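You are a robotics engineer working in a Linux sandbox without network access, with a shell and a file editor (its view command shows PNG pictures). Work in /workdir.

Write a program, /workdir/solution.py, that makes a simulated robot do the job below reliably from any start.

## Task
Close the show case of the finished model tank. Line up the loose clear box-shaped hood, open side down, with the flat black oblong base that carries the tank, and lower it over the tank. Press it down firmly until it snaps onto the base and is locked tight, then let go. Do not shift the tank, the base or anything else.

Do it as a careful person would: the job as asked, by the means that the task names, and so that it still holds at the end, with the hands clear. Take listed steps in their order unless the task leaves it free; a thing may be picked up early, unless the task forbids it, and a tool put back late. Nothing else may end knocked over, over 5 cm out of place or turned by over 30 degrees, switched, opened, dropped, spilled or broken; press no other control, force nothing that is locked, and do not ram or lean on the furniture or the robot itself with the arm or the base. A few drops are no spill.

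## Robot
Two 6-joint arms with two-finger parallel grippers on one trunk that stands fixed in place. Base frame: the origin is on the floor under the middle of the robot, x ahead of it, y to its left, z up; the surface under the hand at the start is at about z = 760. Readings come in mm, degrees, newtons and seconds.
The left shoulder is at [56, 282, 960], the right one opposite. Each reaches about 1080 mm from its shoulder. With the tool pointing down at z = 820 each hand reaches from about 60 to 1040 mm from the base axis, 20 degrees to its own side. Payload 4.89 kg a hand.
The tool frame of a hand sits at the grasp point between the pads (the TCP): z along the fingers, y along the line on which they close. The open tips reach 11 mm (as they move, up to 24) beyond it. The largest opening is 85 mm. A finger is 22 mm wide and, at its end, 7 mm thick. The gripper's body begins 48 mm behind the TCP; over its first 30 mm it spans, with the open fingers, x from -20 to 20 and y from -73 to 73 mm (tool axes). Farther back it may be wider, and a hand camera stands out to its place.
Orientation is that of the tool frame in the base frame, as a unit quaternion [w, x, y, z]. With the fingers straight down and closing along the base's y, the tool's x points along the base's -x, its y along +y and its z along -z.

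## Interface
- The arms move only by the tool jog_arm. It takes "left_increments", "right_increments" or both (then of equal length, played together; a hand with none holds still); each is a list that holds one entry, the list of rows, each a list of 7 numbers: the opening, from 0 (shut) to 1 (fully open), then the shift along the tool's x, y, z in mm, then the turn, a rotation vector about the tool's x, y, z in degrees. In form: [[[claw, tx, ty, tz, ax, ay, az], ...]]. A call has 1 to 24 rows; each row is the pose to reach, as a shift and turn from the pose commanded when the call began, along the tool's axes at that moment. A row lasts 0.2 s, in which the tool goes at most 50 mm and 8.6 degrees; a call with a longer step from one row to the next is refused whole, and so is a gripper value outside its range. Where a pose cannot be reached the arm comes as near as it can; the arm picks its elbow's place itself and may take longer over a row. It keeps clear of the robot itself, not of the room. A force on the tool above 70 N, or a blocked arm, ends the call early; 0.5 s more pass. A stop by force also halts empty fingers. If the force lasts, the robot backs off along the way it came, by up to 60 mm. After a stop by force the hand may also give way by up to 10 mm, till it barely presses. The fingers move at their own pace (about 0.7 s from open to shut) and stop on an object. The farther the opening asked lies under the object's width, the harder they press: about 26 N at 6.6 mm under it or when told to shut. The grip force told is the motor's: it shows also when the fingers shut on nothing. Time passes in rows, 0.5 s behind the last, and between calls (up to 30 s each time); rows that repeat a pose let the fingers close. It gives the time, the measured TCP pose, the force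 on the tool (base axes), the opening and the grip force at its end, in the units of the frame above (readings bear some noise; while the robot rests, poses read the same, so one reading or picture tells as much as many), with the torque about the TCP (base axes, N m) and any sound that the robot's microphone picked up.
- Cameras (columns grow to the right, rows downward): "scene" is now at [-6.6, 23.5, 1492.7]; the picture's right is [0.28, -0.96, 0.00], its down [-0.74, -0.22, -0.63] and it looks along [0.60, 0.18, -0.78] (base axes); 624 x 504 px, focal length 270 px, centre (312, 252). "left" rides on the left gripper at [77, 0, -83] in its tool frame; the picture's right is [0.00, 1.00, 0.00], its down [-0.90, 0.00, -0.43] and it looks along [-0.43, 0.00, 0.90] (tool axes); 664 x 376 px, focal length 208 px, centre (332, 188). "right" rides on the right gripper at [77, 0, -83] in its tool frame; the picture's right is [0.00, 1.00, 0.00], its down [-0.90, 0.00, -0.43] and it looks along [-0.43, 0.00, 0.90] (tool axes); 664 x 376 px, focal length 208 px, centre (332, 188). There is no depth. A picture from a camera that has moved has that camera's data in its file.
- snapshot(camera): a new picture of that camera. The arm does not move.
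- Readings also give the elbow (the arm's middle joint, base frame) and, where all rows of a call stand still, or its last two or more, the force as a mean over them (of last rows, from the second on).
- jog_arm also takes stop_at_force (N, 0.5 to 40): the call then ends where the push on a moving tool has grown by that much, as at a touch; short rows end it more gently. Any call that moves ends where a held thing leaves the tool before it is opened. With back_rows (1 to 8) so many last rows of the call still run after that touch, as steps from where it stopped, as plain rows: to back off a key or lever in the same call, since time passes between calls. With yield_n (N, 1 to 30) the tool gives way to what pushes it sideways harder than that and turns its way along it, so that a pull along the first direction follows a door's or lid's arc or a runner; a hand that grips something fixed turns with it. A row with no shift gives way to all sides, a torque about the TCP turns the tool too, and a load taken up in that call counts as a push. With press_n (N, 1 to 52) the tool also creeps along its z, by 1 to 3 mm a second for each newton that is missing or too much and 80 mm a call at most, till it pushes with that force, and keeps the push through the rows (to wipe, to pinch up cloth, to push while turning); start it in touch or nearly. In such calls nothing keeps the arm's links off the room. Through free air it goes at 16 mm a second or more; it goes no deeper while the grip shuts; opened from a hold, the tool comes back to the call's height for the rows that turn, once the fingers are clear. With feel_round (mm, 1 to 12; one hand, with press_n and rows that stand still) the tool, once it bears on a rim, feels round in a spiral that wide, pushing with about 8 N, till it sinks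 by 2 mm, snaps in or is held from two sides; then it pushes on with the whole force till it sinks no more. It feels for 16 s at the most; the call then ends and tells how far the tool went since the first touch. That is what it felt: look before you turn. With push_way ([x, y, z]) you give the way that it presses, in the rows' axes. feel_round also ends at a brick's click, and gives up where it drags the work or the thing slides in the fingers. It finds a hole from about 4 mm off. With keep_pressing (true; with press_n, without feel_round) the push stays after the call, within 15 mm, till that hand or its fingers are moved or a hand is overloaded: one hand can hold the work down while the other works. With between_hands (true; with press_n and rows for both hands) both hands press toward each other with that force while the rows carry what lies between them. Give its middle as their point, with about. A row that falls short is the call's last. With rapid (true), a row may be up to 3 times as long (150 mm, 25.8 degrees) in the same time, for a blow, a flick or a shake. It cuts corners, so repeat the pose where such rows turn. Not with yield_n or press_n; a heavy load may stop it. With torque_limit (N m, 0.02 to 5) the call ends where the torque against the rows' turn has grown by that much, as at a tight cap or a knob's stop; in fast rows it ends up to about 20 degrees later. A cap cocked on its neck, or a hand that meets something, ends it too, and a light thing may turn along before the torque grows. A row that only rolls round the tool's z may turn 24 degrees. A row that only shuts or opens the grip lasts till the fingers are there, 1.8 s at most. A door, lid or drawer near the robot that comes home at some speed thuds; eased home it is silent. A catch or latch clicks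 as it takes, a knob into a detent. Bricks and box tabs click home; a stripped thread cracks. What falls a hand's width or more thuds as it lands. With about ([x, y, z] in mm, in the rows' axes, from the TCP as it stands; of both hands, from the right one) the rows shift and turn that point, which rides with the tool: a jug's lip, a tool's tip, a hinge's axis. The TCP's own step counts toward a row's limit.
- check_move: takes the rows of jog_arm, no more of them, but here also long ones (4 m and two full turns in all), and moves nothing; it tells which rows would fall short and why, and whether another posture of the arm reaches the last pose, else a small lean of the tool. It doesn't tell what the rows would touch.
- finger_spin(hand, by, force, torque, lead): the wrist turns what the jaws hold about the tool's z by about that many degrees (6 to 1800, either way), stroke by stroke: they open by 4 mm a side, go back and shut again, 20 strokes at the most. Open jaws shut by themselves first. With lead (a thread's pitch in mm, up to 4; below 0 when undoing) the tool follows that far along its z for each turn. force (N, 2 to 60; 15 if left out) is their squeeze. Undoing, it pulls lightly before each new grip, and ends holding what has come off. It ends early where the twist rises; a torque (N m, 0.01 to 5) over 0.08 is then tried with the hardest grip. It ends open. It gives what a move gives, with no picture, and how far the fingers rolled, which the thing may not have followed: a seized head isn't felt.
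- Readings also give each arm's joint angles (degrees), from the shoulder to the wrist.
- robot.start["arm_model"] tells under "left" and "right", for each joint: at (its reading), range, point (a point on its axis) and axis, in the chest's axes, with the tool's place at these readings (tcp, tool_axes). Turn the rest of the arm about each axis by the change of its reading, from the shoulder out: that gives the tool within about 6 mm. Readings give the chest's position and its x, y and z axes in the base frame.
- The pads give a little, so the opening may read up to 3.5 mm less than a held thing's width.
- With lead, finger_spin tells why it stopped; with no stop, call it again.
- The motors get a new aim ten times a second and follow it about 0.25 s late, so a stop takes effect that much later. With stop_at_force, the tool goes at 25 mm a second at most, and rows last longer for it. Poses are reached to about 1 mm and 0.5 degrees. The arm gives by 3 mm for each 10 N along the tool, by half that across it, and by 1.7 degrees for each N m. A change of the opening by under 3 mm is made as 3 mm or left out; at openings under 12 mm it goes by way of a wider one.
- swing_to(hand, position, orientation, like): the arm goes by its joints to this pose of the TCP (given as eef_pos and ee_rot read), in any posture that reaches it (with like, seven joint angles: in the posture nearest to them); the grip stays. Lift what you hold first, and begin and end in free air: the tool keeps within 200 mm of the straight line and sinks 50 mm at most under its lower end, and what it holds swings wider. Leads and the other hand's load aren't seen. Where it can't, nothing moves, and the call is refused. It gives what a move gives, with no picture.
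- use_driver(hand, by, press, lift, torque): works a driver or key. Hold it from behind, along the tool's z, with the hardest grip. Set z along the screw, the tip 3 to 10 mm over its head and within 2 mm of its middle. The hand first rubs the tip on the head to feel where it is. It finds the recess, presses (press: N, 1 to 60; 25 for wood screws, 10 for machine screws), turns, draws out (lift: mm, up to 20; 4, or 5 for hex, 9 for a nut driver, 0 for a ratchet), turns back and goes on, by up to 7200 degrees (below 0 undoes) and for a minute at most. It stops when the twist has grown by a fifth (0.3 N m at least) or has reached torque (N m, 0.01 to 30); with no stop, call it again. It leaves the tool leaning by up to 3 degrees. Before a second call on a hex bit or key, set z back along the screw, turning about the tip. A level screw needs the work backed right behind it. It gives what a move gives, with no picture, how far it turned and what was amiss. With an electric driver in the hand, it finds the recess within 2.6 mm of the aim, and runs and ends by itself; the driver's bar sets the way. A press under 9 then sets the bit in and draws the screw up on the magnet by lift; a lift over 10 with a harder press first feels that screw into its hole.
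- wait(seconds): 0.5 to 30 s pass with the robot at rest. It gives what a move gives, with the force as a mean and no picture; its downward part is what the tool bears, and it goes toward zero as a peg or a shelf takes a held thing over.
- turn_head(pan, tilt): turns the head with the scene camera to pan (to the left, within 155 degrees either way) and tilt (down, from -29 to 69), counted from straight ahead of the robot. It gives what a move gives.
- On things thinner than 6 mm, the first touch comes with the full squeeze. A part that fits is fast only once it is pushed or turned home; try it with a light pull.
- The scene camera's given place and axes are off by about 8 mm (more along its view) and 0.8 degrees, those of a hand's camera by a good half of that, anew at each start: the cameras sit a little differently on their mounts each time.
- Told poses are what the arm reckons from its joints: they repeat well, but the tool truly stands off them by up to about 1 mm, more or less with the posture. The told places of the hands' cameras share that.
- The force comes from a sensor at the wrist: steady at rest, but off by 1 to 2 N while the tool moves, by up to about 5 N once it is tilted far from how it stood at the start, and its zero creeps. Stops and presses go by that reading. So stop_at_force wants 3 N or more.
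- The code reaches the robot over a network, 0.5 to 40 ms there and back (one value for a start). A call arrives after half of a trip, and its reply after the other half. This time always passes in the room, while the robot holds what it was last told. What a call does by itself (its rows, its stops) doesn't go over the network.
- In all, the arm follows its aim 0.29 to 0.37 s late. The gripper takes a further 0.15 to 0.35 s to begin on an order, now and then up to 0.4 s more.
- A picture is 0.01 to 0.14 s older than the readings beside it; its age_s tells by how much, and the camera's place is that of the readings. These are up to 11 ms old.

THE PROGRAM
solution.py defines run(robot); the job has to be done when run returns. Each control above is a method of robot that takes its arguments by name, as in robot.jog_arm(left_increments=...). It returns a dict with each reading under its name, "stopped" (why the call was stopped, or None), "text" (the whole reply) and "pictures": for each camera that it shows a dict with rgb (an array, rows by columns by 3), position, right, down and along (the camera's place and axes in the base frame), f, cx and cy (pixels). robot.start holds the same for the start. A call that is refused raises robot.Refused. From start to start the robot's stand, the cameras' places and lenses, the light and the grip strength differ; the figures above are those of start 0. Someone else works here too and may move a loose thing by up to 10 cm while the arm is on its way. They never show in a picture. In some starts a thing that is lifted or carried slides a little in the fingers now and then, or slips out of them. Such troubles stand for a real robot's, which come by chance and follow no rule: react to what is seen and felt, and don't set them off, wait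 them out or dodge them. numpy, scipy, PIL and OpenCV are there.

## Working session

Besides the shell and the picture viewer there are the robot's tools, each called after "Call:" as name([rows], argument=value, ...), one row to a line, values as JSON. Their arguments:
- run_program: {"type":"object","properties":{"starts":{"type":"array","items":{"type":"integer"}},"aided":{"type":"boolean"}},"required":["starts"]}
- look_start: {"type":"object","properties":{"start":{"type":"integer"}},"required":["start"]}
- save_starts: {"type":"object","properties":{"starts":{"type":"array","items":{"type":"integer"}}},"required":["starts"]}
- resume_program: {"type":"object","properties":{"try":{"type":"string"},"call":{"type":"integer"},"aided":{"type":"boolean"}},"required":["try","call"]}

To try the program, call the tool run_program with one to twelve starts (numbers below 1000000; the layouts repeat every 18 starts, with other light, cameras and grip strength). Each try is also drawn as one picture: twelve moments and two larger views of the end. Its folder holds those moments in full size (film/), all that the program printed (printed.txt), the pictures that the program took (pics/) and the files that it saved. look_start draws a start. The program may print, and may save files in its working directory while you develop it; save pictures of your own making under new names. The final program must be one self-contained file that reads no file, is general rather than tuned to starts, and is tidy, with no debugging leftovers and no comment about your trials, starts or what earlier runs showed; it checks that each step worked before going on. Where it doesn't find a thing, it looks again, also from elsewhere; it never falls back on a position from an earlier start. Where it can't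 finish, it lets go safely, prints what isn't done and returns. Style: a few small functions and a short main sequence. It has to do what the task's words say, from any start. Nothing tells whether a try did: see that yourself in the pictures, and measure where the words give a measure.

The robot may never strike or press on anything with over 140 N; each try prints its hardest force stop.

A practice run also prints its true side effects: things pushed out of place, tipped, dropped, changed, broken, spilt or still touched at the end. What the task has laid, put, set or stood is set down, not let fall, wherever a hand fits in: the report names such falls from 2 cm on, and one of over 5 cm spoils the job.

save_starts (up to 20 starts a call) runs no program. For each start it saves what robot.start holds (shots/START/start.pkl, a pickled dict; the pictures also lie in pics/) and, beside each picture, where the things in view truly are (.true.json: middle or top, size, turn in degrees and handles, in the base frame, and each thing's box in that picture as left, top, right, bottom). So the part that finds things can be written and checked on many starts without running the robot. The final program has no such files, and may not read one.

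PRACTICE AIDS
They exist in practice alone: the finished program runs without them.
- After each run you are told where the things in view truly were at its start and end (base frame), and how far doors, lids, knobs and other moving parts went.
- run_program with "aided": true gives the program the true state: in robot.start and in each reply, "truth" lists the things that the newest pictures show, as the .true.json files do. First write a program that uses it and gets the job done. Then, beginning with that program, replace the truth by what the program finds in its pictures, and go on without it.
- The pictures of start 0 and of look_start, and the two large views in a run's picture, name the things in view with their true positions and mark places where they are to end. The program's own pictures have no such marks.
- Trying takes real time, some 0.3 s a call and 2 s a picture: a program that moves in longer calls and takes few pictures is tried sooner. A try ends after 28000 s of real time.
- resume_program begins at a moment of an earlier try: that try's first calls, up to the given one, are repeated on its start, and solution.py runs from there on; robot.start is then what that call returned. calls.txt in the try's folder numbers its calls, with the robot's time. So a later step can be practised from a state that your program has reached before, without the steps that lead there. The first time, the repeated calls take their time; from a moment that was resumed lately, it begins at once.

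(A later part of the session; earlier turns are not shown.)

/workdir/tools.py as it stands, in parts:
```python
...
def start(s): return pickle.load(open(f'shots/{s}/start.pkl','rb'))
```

View /workdir/pics/r0.png

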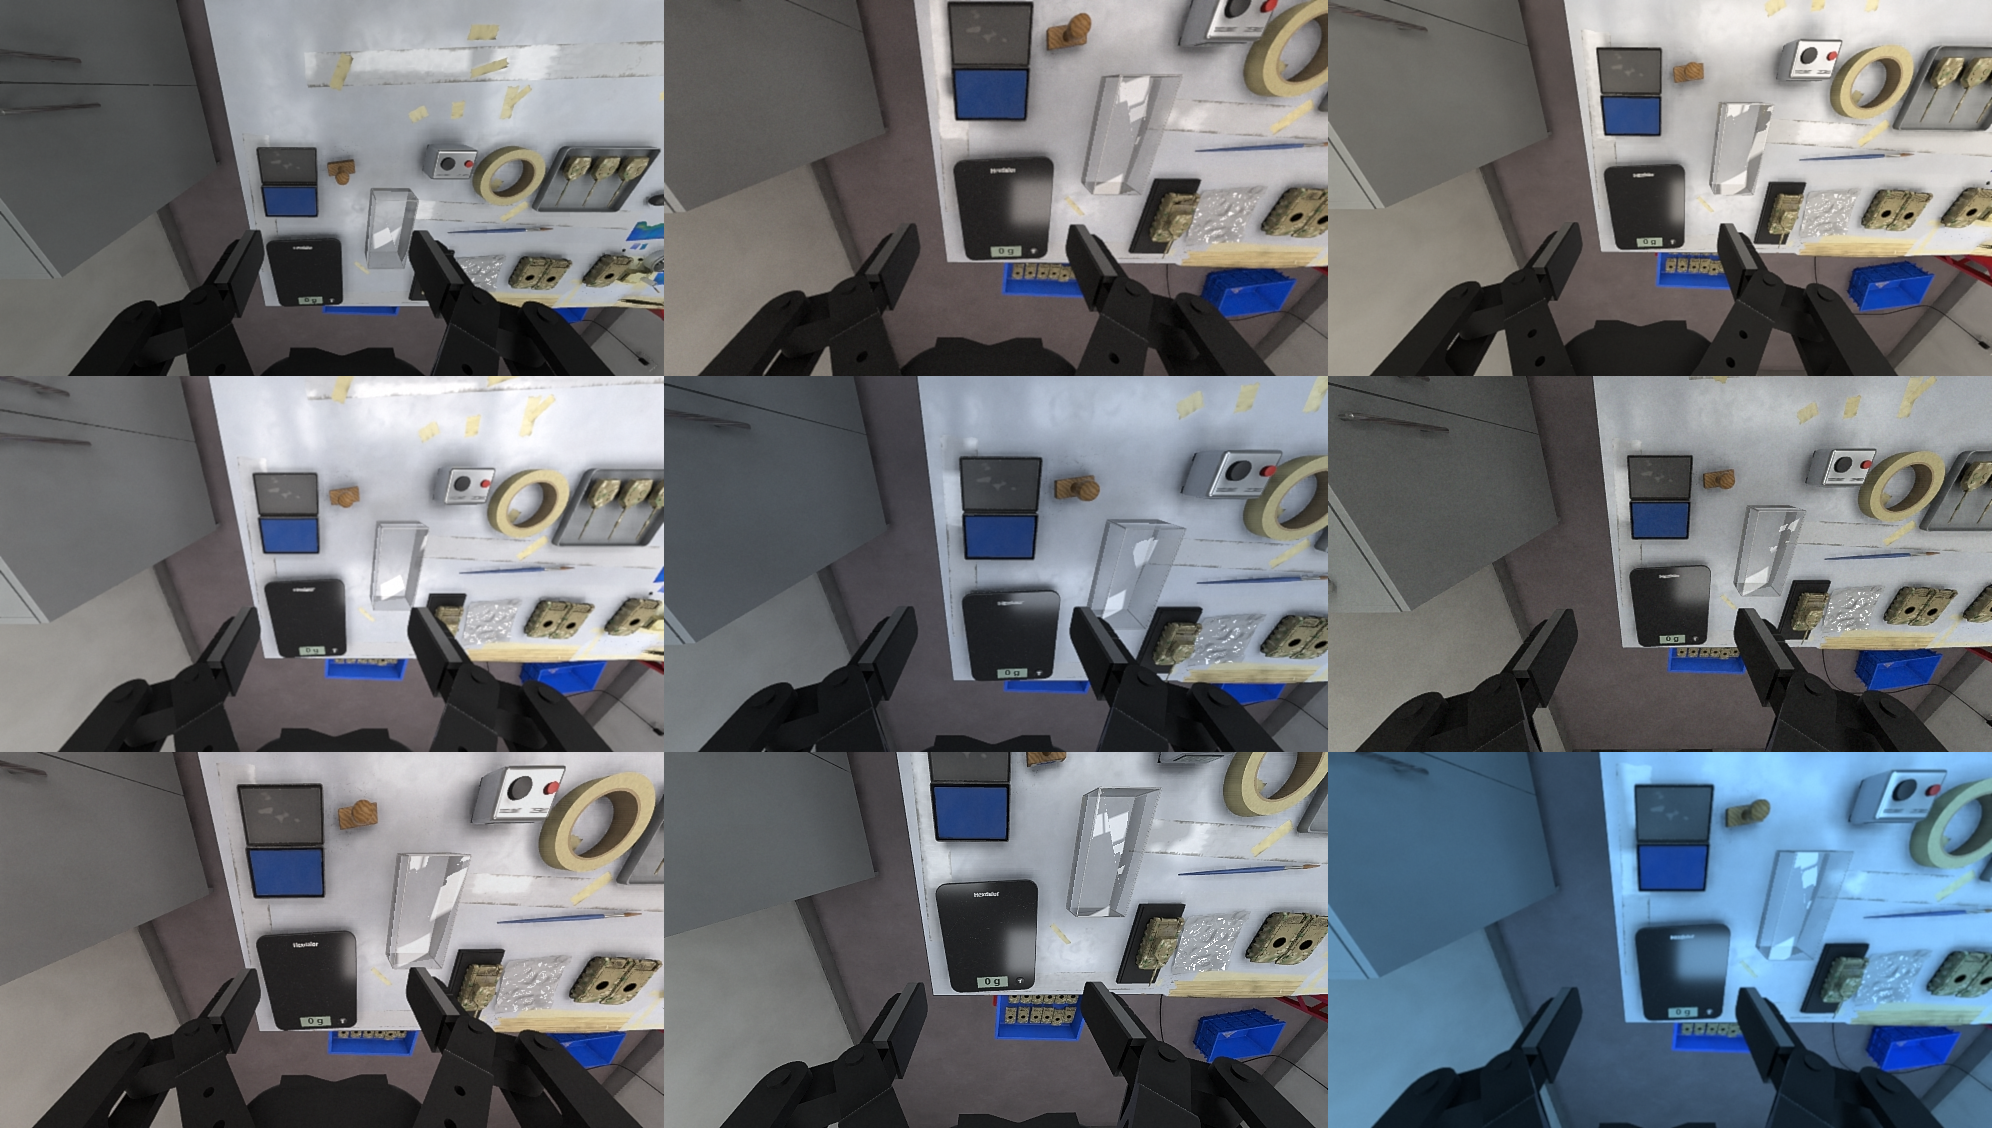

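```bash
cd /workdir; cat > lib_dev.py <<'E'
import pickle, math
import numpy as np
from scipy.spatial.transform import Rotation as Rot

def down(yaw=0., pitch=0., roll=0.):
    return Rot.from_euler('ZYX',[yaw,pitch,roll],degrees=True).as_matrix()@np.diag([-1.,1.,-1.])

class Arm:
    def __init__(s, robot, side):
        s.robot, s.side = robot, side
        s.last = robot.start
        s.p, s.R = s.measured()
        s.claw = 1.0
    def measured(s, r=None):
        r = r or s.last
        w,x,y,z = r[s.side+'_ee_rot']
        return np.array(r[s.side+'_eef_pos'],float), Rot.from_quat([x,y,z,w]).as_matrix()
    def go(s, p=None, R=None, claw=None, step=40., turn=8., hold=0, **kw):
        p = s.p if p is None else np.array(p,float); R = s.R if R is None else R
        if claw is not None: s.claw = claw
        while True:
            d = s.R.T@(p-s.p); rv = Rot.from_matrix(s.R.T@R).as_rotvec(degrees=True)
            n = max(1, math.ceil(max(np.linalg.norm(d)/step, np.linalg.norm(rv)/turn)))
            m = min(n, 24-hold)
            rows = [[s.claw, *map(float,d*k/n), *map(float,rv*k/n)] for k in range(1,m+1)]
            if m==n: rows += [rows[-1]]*hold
            s.last = s.robot.jog_arm(**{s.side+'_increments':[rows]}, **kw)
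            if s.last['stopped']:
                s.p, s.R = s.measured(); return s.last
            s.p, s.R = s.p+s.R@(d*m/n), s.R@Rot.from_rotvec(rv*m/n,degrees=True).as_matrix()
            if m==n: return s.last
def find(r,name):
    for t in r.get('truth',[]):
        if t['name']==name: return t
E
cat lib_dev.py > solution.py; cat >> solution.py <<'E'
def run(robot):
    a=Arm(robot,'left')
    print(type(robot.start['truth']))
    h=np.array([720,-50,812.]); b=np.array([880,80,772.])
    log=[]
    def shot(p,R):
        r=a.go(p,R,hold=1)
        print(p, r['stopped'], list(r['pictures']), r['left_eef_pos'], r['time'])
        if not log: print(r['text']); print({k:v for k,v in r.items() if k not in('pictures','text','truth')})
        if 'left' not in r['pictures']: r=robot.snapshot(camera='left')
        log.append(r)
    shot([760,20,1000],down())
    shot(h+[0,0,110],down())
    shot(h+[0,0,60],down())
    shot(h+[0,0,25],down())
    shot(h+[0,0,60],down(60))
    shot(h+[0,0,60],down(-60))
    shot(b+[0,0,140],down())
    shot(b+[0,0,70],down())
    shot(b+[0,0,70],down(60))
    shot(b+[0,0,70],down(-60))
    shot(b+[-110,0,50],down(0,-20))
    shot(b+[-50,0,150],down())
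    pickle.dump(log,open('log.pkl','wb'))
E
```

```text
(no output)
```

Call:
run_program(starts=[0], aided=true)

```text
start 0: the program ran to its end; ended at 27 s after 24 calls; force stops 0; side effects: none; picture: runs/002_start0/film.png
truly, at the start (base frame, mm): show case middle [880.0, 80.0, 766.0], turned 90.0 degrees; dusting brush middle [738.0, 205.0, 765.0], turned 94.0 degrees; model turret middle [615.0, 283.0, 773.0], turned 91.0 degrees; inspection stamp middle [590.0, -150.0, 794.0], turned 98.0 degrees; model turret middle [615.0, 336.0, 773.0], turned 92.0 degrees; grey turret tray middle [615.0, 335.0, 768.0], turned 90.0 degrees; masking tape middle [605.0, 165.0, 772.0], turned 110.0 degrees; model turret middle [615.0, 388.0, 773.0], turned 92.0 degrees; model tank hull middle [859.0, 310.0, 771.0], turned 88.0 degrees; count button middle [568.0, 25.0, 807.0], slid to -0.0 (shut 0.0, open 5.0); ink pad middle [625.0, -250.0, 768.0], turned 90.0 degrees; model tank hull middle [864.0, 364.0, 771.0], turned 87.0 degrees; zero button middle [568.0, 60.0, 807.0], slid to -0.0 (shut 0.0, open 4.0); nearly empty bag of model parts middle [875.0, 196.0, 765.0]; show case hood middle [720.0, -50.0, 786.0], turned 90.0 degrees; tally counter middle [573.0, 40.0, 782.0], turned 90.0 degrees
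truly, at the end (base frame, mm): show case middle [880.0, 80.0, 766.0], turned 90.0 degrees; model turret middle [895.0, 80.0, 796.0], turned 90.0 degrees; finished model tank middle [865.0, 80.0, 783.0], turned 90.0 degrees; nearly empty bag of model parts middle [875.0, 196.0, 765.0]; show case hood middle [720.0, -50.0, 786.0], turned 90.0 degrees; dusting brush middle [738.0, 205.0, 765.0], turned 94.0 degrees; inspection stamp middle [590.0, -150.0, 794.0], turned 98.0 degrees; model tank hull middle [859.0, 310.0, 771.0], turned 88.0 degrees; masking tape middle [605.0, 165.0, 772.0], turned 110.0 degrees; zero button middle [568.0, 60.0, 807.0], slid to -0.0 (shut 0.0, open 4.0); count button middle [568.0, 25.0, 807.0], slid to -0.0 (shut 0.0, open 5.0); tally counter middle [573.0, 40.0, 782.0], turned 90.0 degrees; bench scale tare button middle [948.0, -166.0, 779.0], slid to -0.0 (shut 0.0, open 2.0); ink pad middle [625.0, -250.0, 768.0], turned 90.0 degrees; model tank hull middle [864.0, 364.0, 771.0], turned 87.0 degrees; bench scale middle [865.0, -225.0, 769.0], turned 93.0 degrees
truly, parts that move: count button slides from 0 (shut) to 5 (open) mm: -0 at the start, -0 to -0 on the way, -0 at the end; zero button slides from 0 (shut) to 4 (open) mm: -0 at the start, -0 to -0 on the way, -0 at the end; bench scale tare button slides from 0 (shut) to 2 (open) mm: -0 at the start, -0 to -0 on the way, -0 at the end
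<class 'list'>
[760, 20, 1000] None [] [759.6, 20.0, 999.9] 2.3
time: 2.3
left_eef_pos: [759.6, 20.0, 999.9]
left_ee_rot: [-0.001, 0.0, 1.0, 0.0]
left_ft_force: [-0.9, -0.1, -0.7]
left_ft_torque: [0.01, -0.12, -0.01]
left_gripper_width: 85.0
left_finger_force: 0.0
left_joint angles: [20.2, 45.5, 0.0, 46.8, 92.2, 90.0, 20.2]
left_elbow: [342.0, 309.0, 1257.8]
right_eef_pos: [535.6, -165.8, 1053.3]
right_ee_rot: [0.0, 0.0, 1.0, 0.0]
right_ft_force: [-0.3, 0.1, 0.2]
right_ft_torque: [-0.01, -0.04, 0.0]
right_gripper_width: 85.0
right_finger_force: 0.1
right_joint angles: [13.7, 5.4, 0.0, 97.5, 103.0, 90.0, 13.7]
right_elbow: [97.2, -404.1, 1382.9]
left joints allow a turn about the tool's z of: [190.0, -150.0]
chest position: [0.0, 0.1, 960.0]
chest axes: [[1.0, -0.0001, 0.0], [0.0001, 1.0, -0.0001], [0.0, 0.0001, 1.0]]
head pan, tilt: [16.5, 50.9]
{'stopped': None, 'time': 2.3, 'left_eef_pos': [759.6, 20.0, 999.9], 'left_ee_rot': [-0.001, 0.0, 1.0, 0.0], 'left_ft_force': [-0.9, -0.1, -0.7], 'left_ft_torque': [0.01, -0.12, -0.01], 'left_gripper_width': 85.0, 'left_finger_force': 0.0, 'left_joint angles': [20.2, 45.5, 0.0, 46.8, 92.2, 90.0, 20.2], 'left_elbow': [342.0, 309.0, 1257.8], 'right_eef_pos': [535.6, -165.8, 1053.3], 'right_ee_rot': [0.0, 0.0, 1.0, 0.0], 'right_ft_force': [-0.3, 0.1, 0.2], 'right_ft_torque': [-0.01, -0.04, 0.0], 'right_gripper_width': 85.0, 'right_finger_force': 0.1, 'right_joint angles': [13.7, 5.4, 0.0, 97.5, 103.0, 90.0, 13.7], 'right_elbow': [97.2, -404.1, 1382.9], "left joints allow a turn about the tool's z of": [190.0, -150.0], 'chest position': [0.0, 0.1, 960.0], 'chest axes': [[1.0, -0.0001, 0.0], [0.0001, 1.0, -0.0001], [0.0, 0.0001, 1.0]], 'head pan, tilt': [16.5, 50.9]}
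[720. -50. 922.] None [] [720.0, -49.7, 922.1] 3.9
[720. -50. 872.] None [] [719.7, -49.8, 872.1] 5.2
[720. -50. 837.] None [] [719.8, -50.1, 837.1] 6.3
[720. -50. 872.] None [] [719.6, -49.9, 872.0] 8.8
[720. -50. 872.] None [] [719.6, -50.1, 872.2] 12.8
[880.  80. 912.] None [] [879.4, 80.4, 911.3] 15.3
[880.  80. 842.] None [] [879.5, 80.1, 842.1] 16.6
[880.  80. 842.] None [] [879.5, 80.1, 842.4] 19.2
[880.  80. 842.] None [] [879.8, 80.1, 842.0] 23.1
[770.  80. 822.] None [] [769.8, 80.0, 821.6] 25.6
[830.  80. 922.] None [] [829.5, 80.7, 922.4] 27.2
```

```bash
cd /workdir; ls -R runs | head -70; cat runs/002_start0/calls.txt | cut -c1-200 | head -8;  python3 -c "
from PIL import Image
import pickle
L=pickle.load(open('runs/002_start0/log.pkl','rb'))
for k in range(2):
    W=Image.new('RGB',(1992,1692))
    for i in range(6):
        im=Image.fromarray(L[k*6+i]['pictures']['left']['rgb']).resize((996,564),Image.LANCZOS); W.paste(im,((i%2)*996,(i//2)*564))
    W.save(f'pics/a{k}.png')
print({k:v for k,v in L[1]['pictures']['left'].items() if k!='rgb'}); print(L[1].keys())
"
```

```text
runs:
002_start0

runs/002_start0:
calls.txt
film
film.png
log.pkl
pics
printed.txt
solution.py

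runs/002_start0/film:
00_0s.png
01_0s.png
02_5s.png
03_5s.png
04_13s.png
05_13s.png
06_19s.png
07_19s.png
08_26s.png
09_26s.png
10_27s.png
11_27s.png

runs/002_start0/pics:
000_left.json
000_left.png
000_right.json
000_right.png
000_scene.json
000_scene.png
002_left.json
002_left.png
004_left.json
004_left.png
007_left.json
007_left.png
009_left.json
009_left.png
011_left.json
011_left.png
014_left.json
014_left.png
016_left.json
016_left.png
018_left.json
018_left.png
021_left.json
021_left.png
023_left.json
023_left.png
026_left.json
026_left.png
028_left.json
028_left.png
1 2.3 s jog_arm
2 2.4 s snapshot
3 3.9 s jog_arm
4 3.9 s snapshot
5 5.2 s jog_arm
6 5.2 s snapshot
7 6.3 s jog_arm
8 6.4 s snapshot
{'position': array([ 642.2,  -51. , 1005.4]), 'right': array([-6.e-04,  1.e+00, -2.e-04]), 'down': array([9.029e-01, 7.000e-04, 4.299e-01]), 'along': array([ 0.4299,  0.    , -0.9029]), 'f': 207.9, 'cx': 332.0, 'cy': 188.0, 'age_s': 0.049}
dict_keys(['stopped', 'text', 'taken', 'truth', 'pictures'])
```

View /workdir/pics/a0.png

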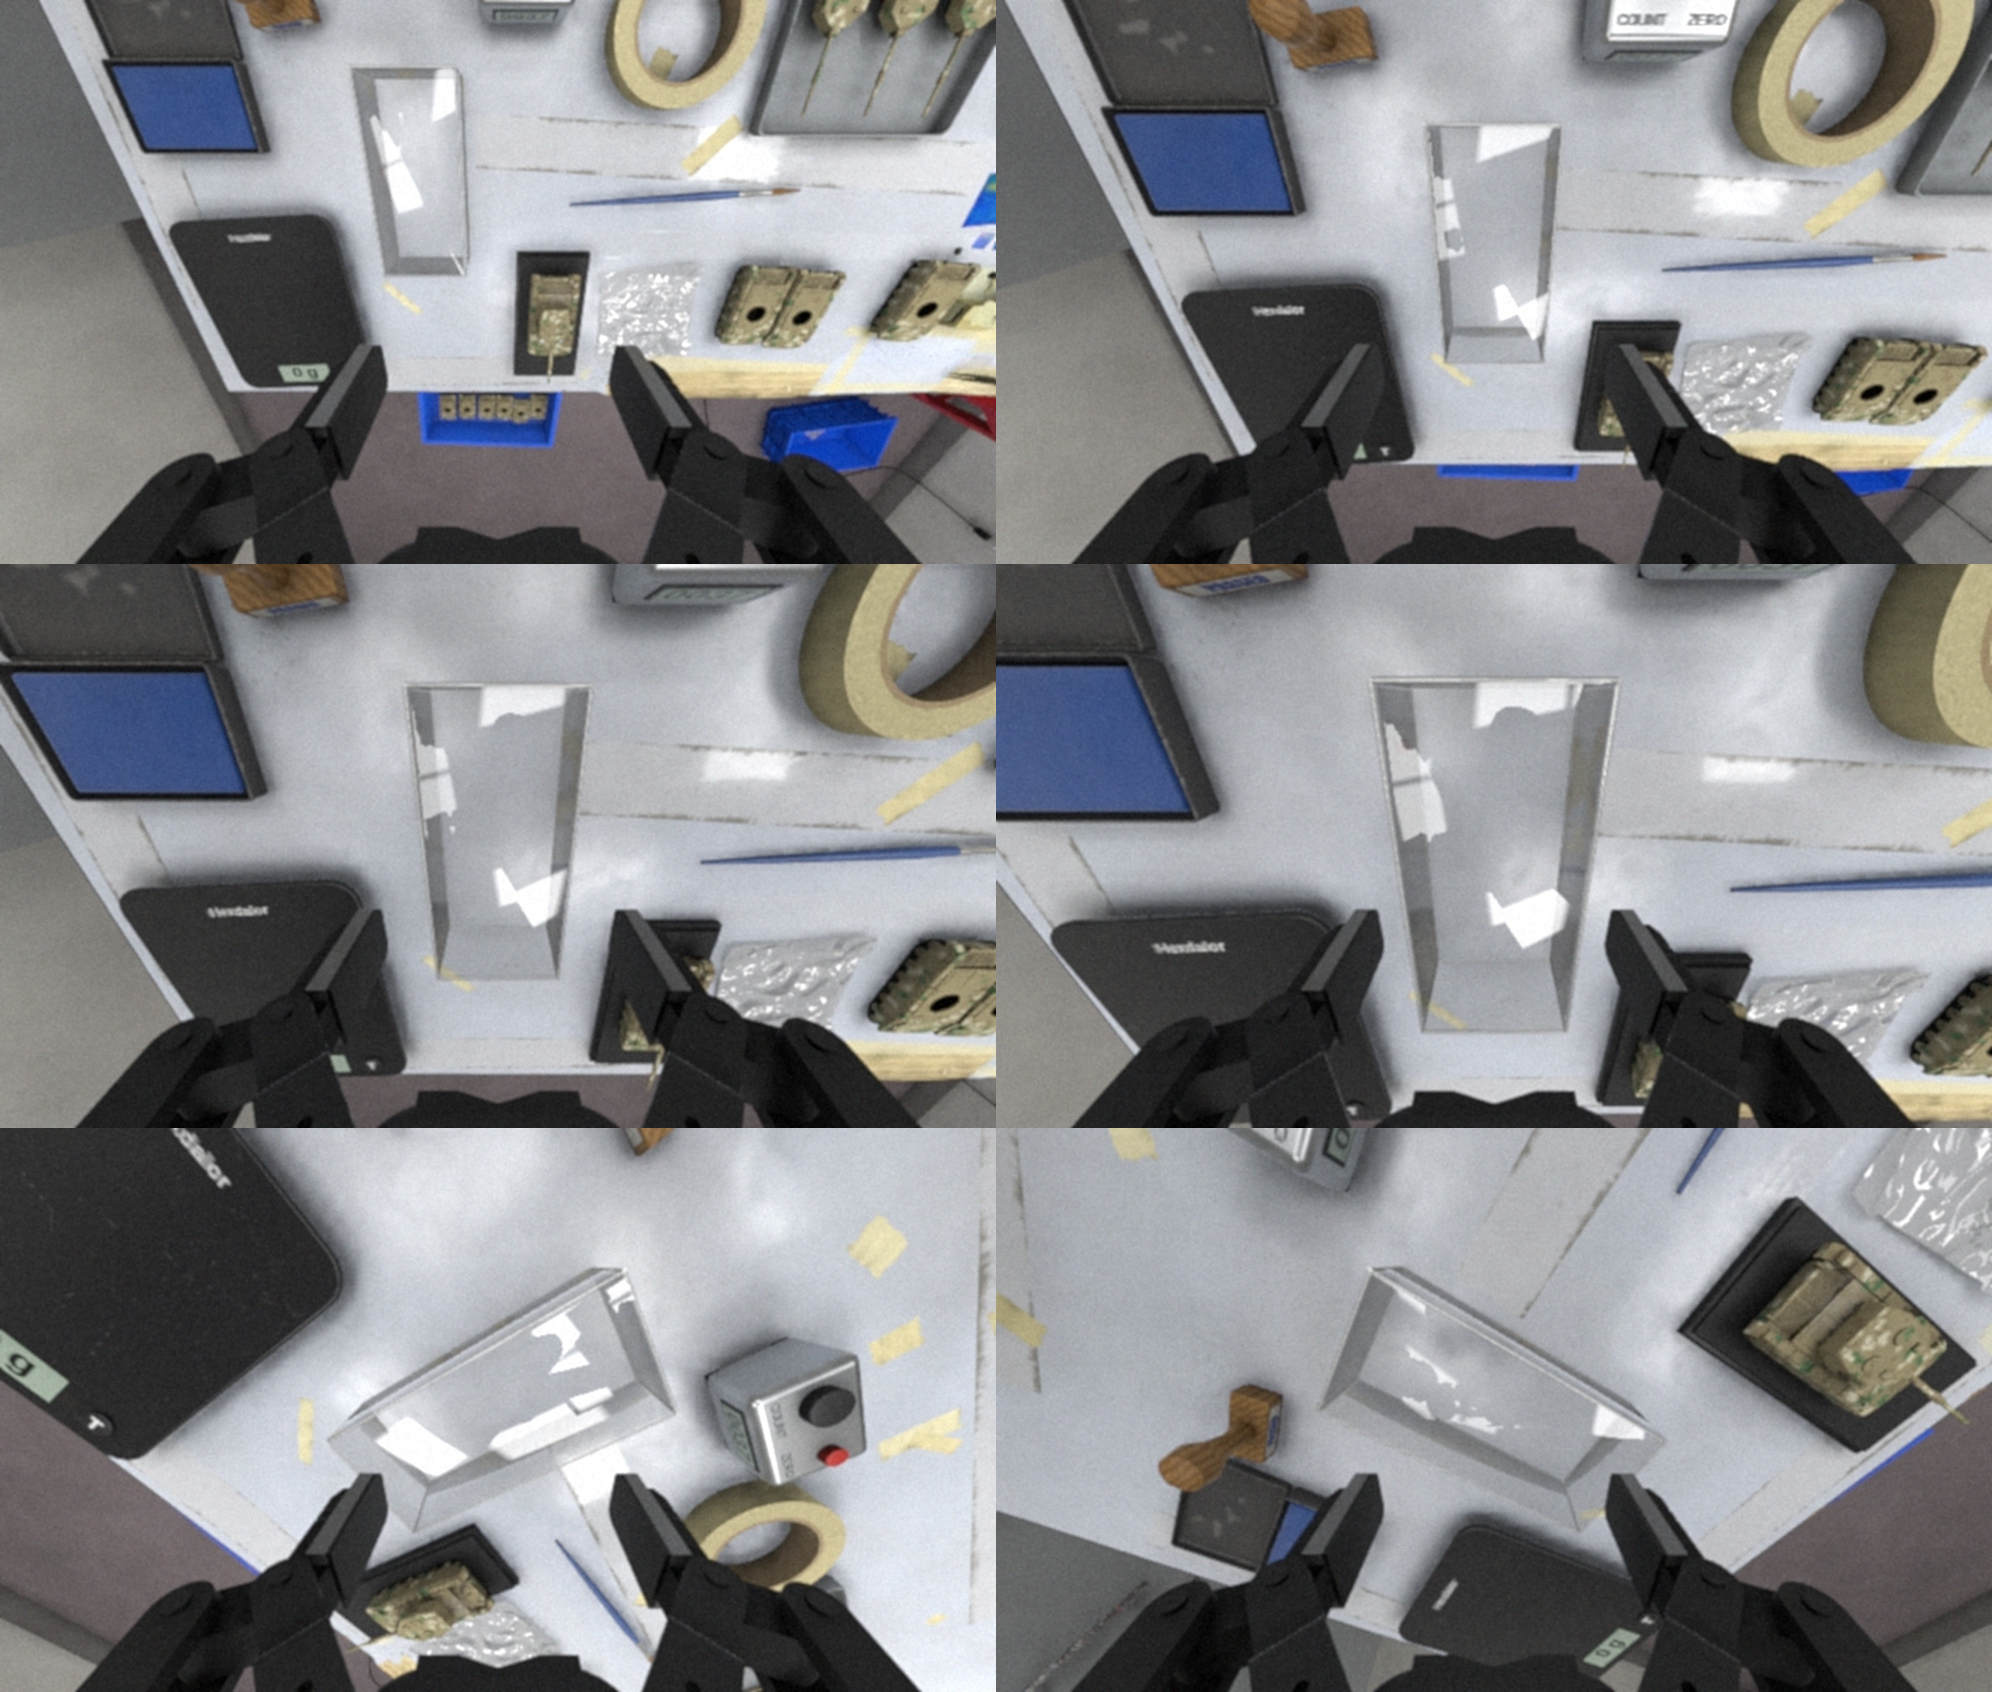

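View /workdir/pics/a1.png

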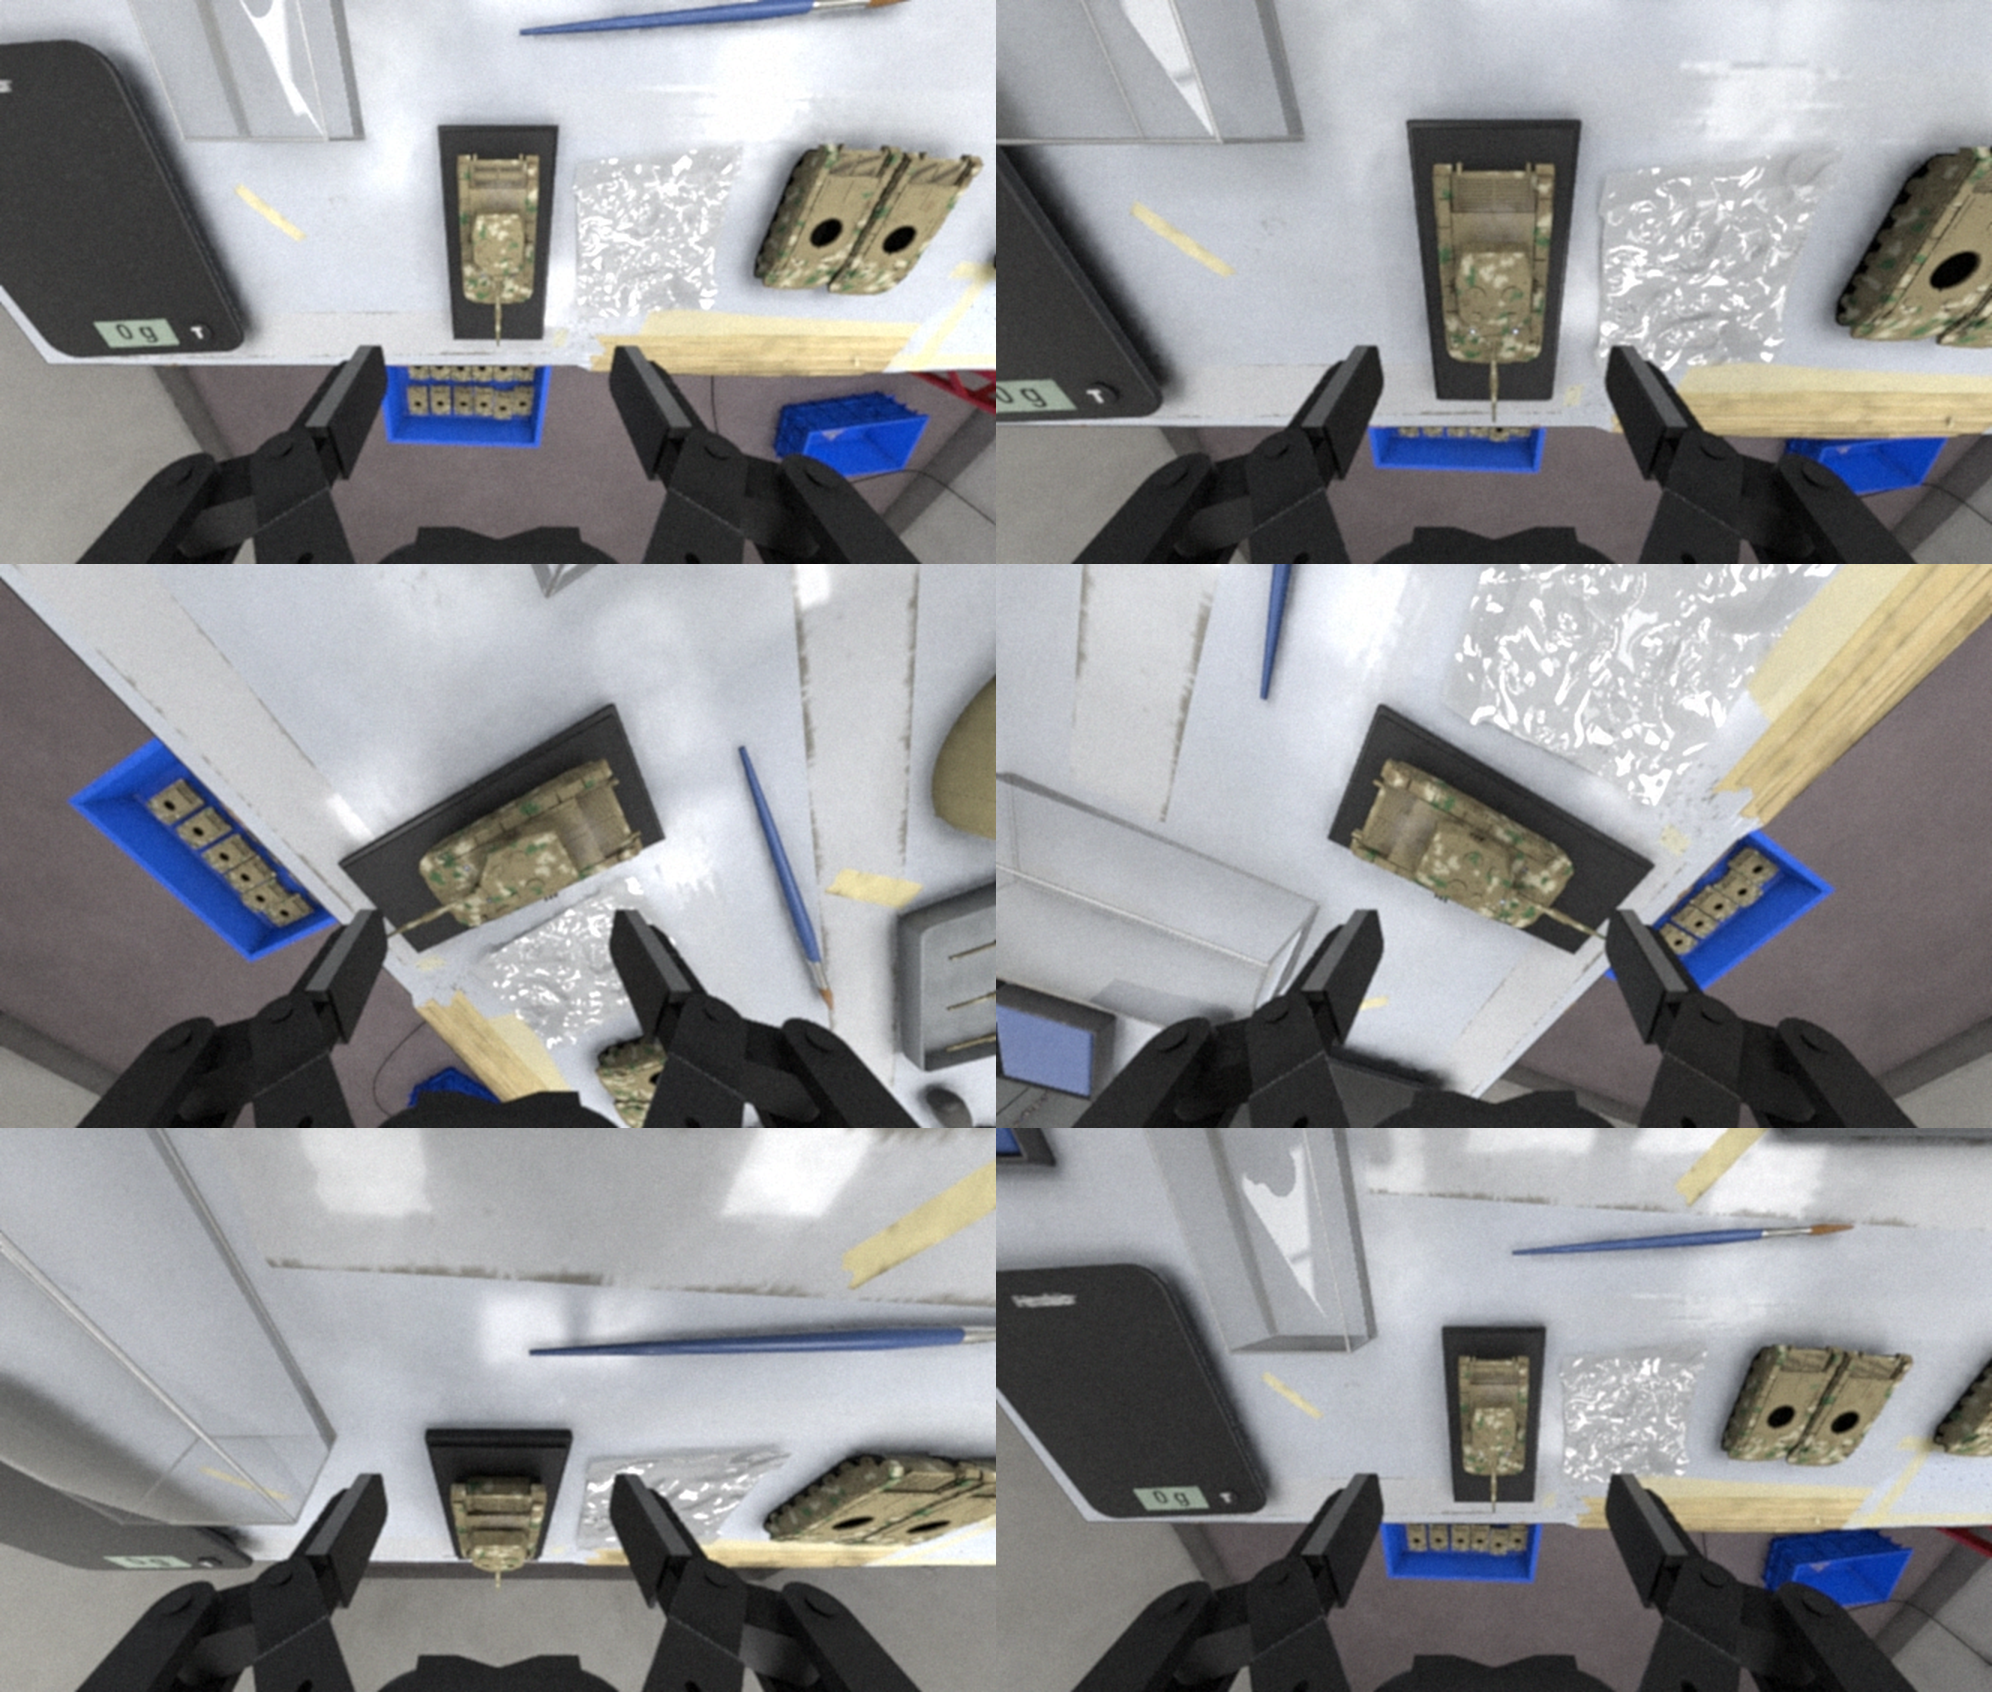

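```bash
cd /workdir; python3 -c "
from PIL import Image
import pickle,numpy as np
L=pickle.load(open('runs/002_start0/log.pkl','rb'))
def crop(i,box,s,g=1):
    a=L[i]['pictures']['left']['rgb'].astype(float)/255
    im=Image.fromarray((a**g*255).astype('uint8')).crop(box)
    return im.resize((im.width*s,im.height*s),Image.BICUBIC)
W=Image.new('RGB',(1600,1100))
W.paste(crop(10,(275,190,395,250),6,.5),(0,0))
W.paste(crop(7,(265,70,400,130),6,.5),(750,0))
W.paste(crop(8,(215,85,450,270),3,.5),(0,380))
W.paste(crop(3,(240,60,425,130),4),(750,380))
W.paste(crop(3,(265,240,400,325),5),(750,670))
W.save('pics/z.png')
"
```

```text
(no output)
```

View /workdir/pics/z.png

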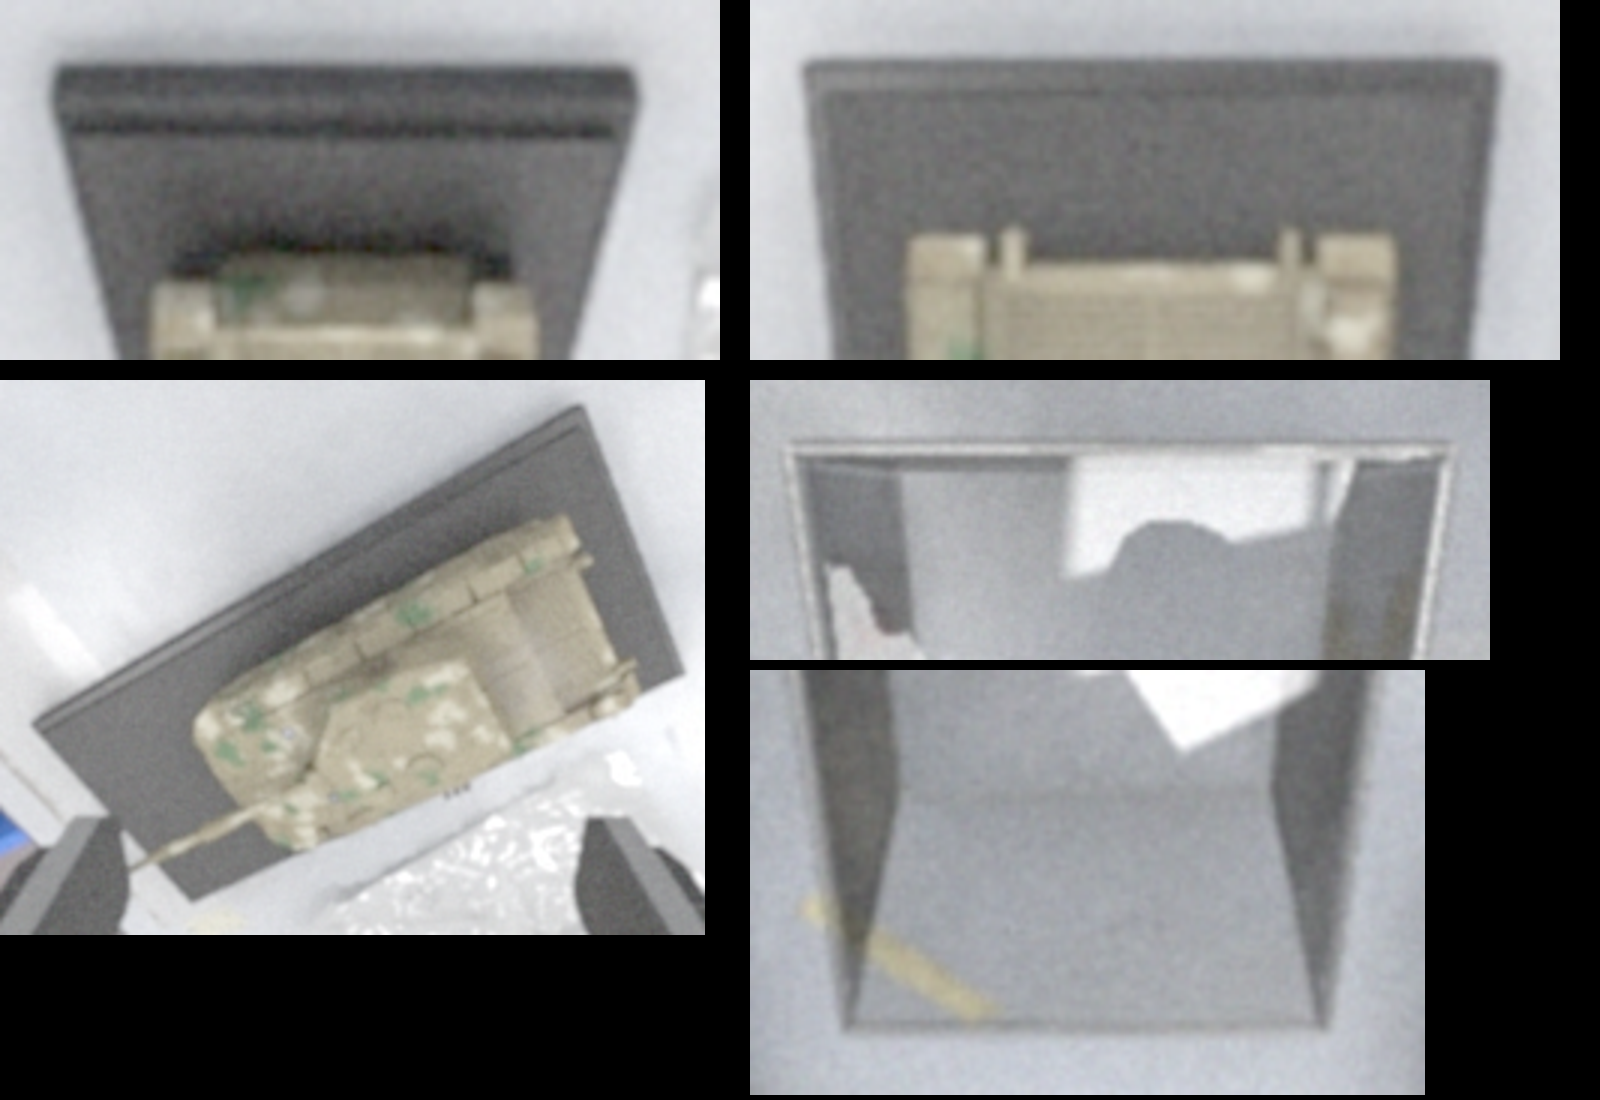

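```bash
cd /workdir; cat lib_dev.py > solution.py; cat >> solution.py <<'E'
def run(robot):
    a=Arm(robot,'left'); o=Arm(robot,'right')
    h=np.array([720,-50,812.]); b=np.array([880,80,772.])
    log=[]
    def say(n,r):
        extra={k:v for k,v in r.items() if not k.startswith(('left','right','chest','head')) and k not in('text','truth','pictures')}
        print(n,r['left_eef_pos'],r['left_ee_rot'],r['left_ft_force'],r['left_ft_torque'],r['left_gripper_width'],r['left_finger_force'],extra)
    def shot(c='left'):
        r=robot.snapshot(camera=c); r['last']=a.last; log.append(r)
        print('   ',[(t['name'],t['centre'],t['yaw'],t['tilt']) for t in r['truth'] if t['name'].startswith(('show','fini'))])
    o.go([600,-350,1050])
    say('above',a.go(h+[0,0,40],down(),hold=1)); shot()
    say('down',a.go(h+[0,0,-15],down(),stop_at_force=6)); shot()
    say('shut',a.go(claw=0.8,hold=3)); shot()
    say('lift',a.go(h+[0,0,70],hold=3)); shot()
    say('over',a.go([880,80,882],hold=3)); shot()
    say('low',a.go([880,80,815],step=15,hold=3)); shot()
    say('touch',a.go([880,80,800],step=1,stop_at_force=4)); shot()
    say('wait',robot.wait(seconds=0.5))
    for f in (5,10,15,20,25,30,35):
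        r=a.go(hold=5,press_n=f); say('press%d'%f,r)
        a.p,a.R=a.measured()
    print(r['text'])
    shot()
    say('open',a.go(claw=1,hold=3)); shot()
    say('up',a.go(a.p+[0,0,80],hold=1)); shot()
    pickle.dump(log,open('log.pkl','wb'))
E
cat > view.py <<'E'
import sys,glob
from PIL import Image
def sheet(files,out,cols=3,s=1.0):
    ims=[Image.open(f) if isinstance(f,str) else Image.fromarray(f) for f in files]
    w=int(max(i.width for i in ims)*s);h=int(max(i.height for i in ims)*s)
    W=Image.new('RGB',(w*cols,h*((len(ims)+cols-1)//cols)))
    for i,im in enumerate(ims): W.paste(im.resize((int(im.width*s),int(im.height*s)),Image.LANCZOS),((i%cols)*w,(i//cols)*h))
    W.save(out)
if __name__=='__main__':
    fs=sorted(f for f in glob.glob(sys.argv[1]+'/pics/*.png') if '/000_' not in f)
    if len(sys.argv)>2: fs=[fs[int(i)] for i in sys.argv[2].split(',')]
    print([f.split('/')[-1] for f in fs]); sheet(fs,'pics/v.png')
E
```

```text
(no output)
```

Call:
run_program(starts=[0], aided=true)

```text
start 0: the program ran to its end; ended at 37 s after 28 calls; force stops 0; side effects: none; picture: runs/003_start0/film.png
truly, at the start (base frame, mm): show case middle [880.0, 80.0, 766.0], turned 90.0 degrees; dusting brush middle [738.0, 205.0, 765.0], turned 94.0 degrees; model turret middle [615.0, 283.0, 773.0], turned 91.0 degrees; inspection stamp middle [590.0, -150.0, 794.0], turned 98.0 degrees; model turret middle [615.0, 336.0, 773.0], turned 92.0 degrees; grey turret tray middle [615.0, 335.0, 768.0], turned 90.0 degrees; masking tape middle [605.0, 165.0, 772.0], turned 110.0 degrees; model turret middle [615.0, 388.0, 773.0], turned 92.0 degrees; model tank hull middle [859.0, 310.0, 771.0], turned 88.0 degrees; count button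 middle [568.0, 25.0, 807.0], slid to -0.0 (shut 0.0, open 5.0); ink pad middle [625.0, -250.0, 768.0], turned 90.0 degrees; model tank hull middle [864.0, 364.0, 771.0], turned 87.0 degrees; zero button middle [568.0, 60.0, 807.0], slid to -0.0 (shut 0.0, open 4.0); nearly empty bag of model parts middle [875.0, 196.0, 765.0]; show case hood middle [720.0, -50.0, 786.0], turned 90.0 degrees; tally counter middle [573.0, 40.0, 782.0], turned 90.0 degrees
truly, at the end (base frame, mm): show case middle [882.0, 79.0, 766.0], turned 90.0 degrees; show case hood middle [882.0, 79.0, 794.0], turned 90.0 degrees; model turret middle [897.0, 79.0, 796.0], turned 90.0 degrees; finished model tank middle [867.0, 79.0, 783.0], turned 90.0 degrees; nearly empty bag of model parts middle [875.0, 196.0, 765.0]; dusting brush middle [738.0, 205.0, 765.0], turned 94.0 degrees; model tank hull middle [859.0, 310.0, 771.0], turned 88.0 degrees; bench scale tare button middle [948.0, -166.0, 779.0], slid to -0.0 (shut 0.0, open 2.0); model tank hull middle [864.0, 364.0, 771.0], turned 87.0 degrees; masking tape middle [605.0, 165.0, 772.0], turned 110.0 degrees; ink pad middle [625.0, -250.0, 768.0], turned 90.0 degrees; bench scale middle [865.0, -225.0, 769.0], turned 93.0 degrees; zero button middle [568.0, 60.0, 807.0], slid to -0.0 (shut 0.0, open 4.0); tally counter middle [573.0, 40.0, 782.0], turned 90.0 degrees; count button middle [568.0, 25.0, 807.0], slid to -0.0 (shut 0.0, open 5.0); inspection stamp middle [590.0, -150.0, 794.0], turned 98.0 degrees
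truly, parts that move: count button slides from 0 (shut) to 5 (open) mm: -0 at the start, -0 to -0 on the way, -0 at the end; zero button slides from 0 (shut) to 4 (open) mm: -0 at the start, -0 to -0 on the way, -0 at the end; bench scale tare button slides from 0 (shut) to 2 (open) mm: -0 at the start, -0 to -0 on the way, -0 at the end
.0, -0.001] [-1.6, -0.1, 4.4] [0.02, -0.1, 0.0] 78.8 25.7 {'stopped': None, 'time': 21.6}
press10 [880.1, 80.5, 808.8] [0.0, 0.0, 1.0, -0.005] [-2.5, 0.6, 8.9] [-0.22, 0.01, -0.02] 78.8 25.5 {'stopped': None, 'time': 23.5}
press15 [879.9, 80.1, 805.5] [0.0, 0.0, 1.0, -0.002] [-0.1, -0.4, 6.9] [0.19, -0.06, -0.03] 78.8 25.7 {'stopped': None, 'time': 25.4, 'heard': 'snap'}
press20 [880.2, 79.8, 805.3] [0.003, 0.0, 1.0, 0.0] [-2.5, 0.8, 18.6] [0.2, 0.02, 0.0] 78.8 25.6 {'stopped': None, 'time': 27.3}
press25 [881.1, 79.7, 801.4] [0.004, 0.0, 1.0, -0.002] [-3.2, 0.3, 21.2] [0.0, -0.14, 0.0] 78.8 25.6 {'stopped': None, 'time': 29.1}
press30 [881.7, 79.7, 790.1] [0.005, 0.0, 1.0, -0.001] [-0.6, 0.4, 22.2] [0.06, -0.04, 0.01] 78.8 25.2 {'stopped': None, 'time': 31.0}
press35 [881.7, 79.3, 788.1] [0.006, 0.0, 1.0, -0.002] [-3.0, 1.3, 33.8] [0.05, 0.14, 0.01] 78.8 25.8 {'stopped': None, 'time': 32.9}
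time: 32.9
left_eef_pos: [881.7, 79.3, 788.1]
left_ee_rot: [0.006, 0.0, 1.0, -0.002]
left_ft_force: [-3.0, 1.3, 33.8]
left_mean force: [-2.76, 1.23, 30.76]
left_ft_torque: [0.05, 0.14, 0.01]
left_gripper_width: 78.8
left_finger_force: 25.8
left_joint angles: [13.8, 68.5, 0.0, 34.5, 103.6, 89.9, 13.9]
left_elbow: [441.9, 318.9, 1116.0]
right_eef_pos: [598.9, -349.9, 1050.4]
right_ee_rot: [0.001, 0.0, 1.0, 0.0]
right_ft_force: [0.7, -0.6, 0.3]
right_mean force: [0.35, -0.46, 0.24]
right_ft_torque: [0.09, 0.11, 0.01]
right_gripper_width: 85.0
right_finger_force: 0.1
right_joint angles: [-6.9, 6.3, 0.0, 97.1, 103.4, 90.0, -6.9]
right_elbow: [107.2, -419.1, 1381.9]
left joints allow a turn about the tool's z of: [180.0, -160.0]
chest position: [-0.8, 0.0, 960.0]
chest axes: [[1.0, 0.0, 0.001], [0.0, 1.0, 0.0], [-0.001, 0.0, 1.0]]
head pan, tilt: [16.5, 50.9]
    [('show case', [881.0, 79.0, 766.0], 90.0, 0), ('show case hood', [881.0, 79.0, 794.0], 90.0, 0), ('finished model tank', [866.0, 79.0, 783.0], 90.0, 0)]
open [882.6, 79.4, 788.3] [0.005, 0.0, 1.0, -0.002] [0.1, 0.4, 0.4] [-0.05, 0.0, 0.0] 85.0 0.1 {'stopped': None, 'time': 35.7}
    [('show case', [882.0, 79.0, 766.0], 90.0, 0), ('show case hood', [882.0, 79.0, 794.0], 90.0, 0), ('finished model tank', [867.0, 79.0, 783.0], 90.0, 0)]
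up [880.6, 79.6, 847.4] [0.0, 0.0, 1.0, 0.001] [-0.4, -0.6, -0.3] [0.09, -0.07, -0.02] 85.0 0.1 {'stopped': None, 'time': 37.2}
    [('show case', [882.0, 79.0, 766.0], 90.0, 0), ('show case hood', [882.0, 79.0, 794.0], 90.0, 0), ('finished model tank', [867.0, 79.0, 783.0], 90.0, 0)]
```

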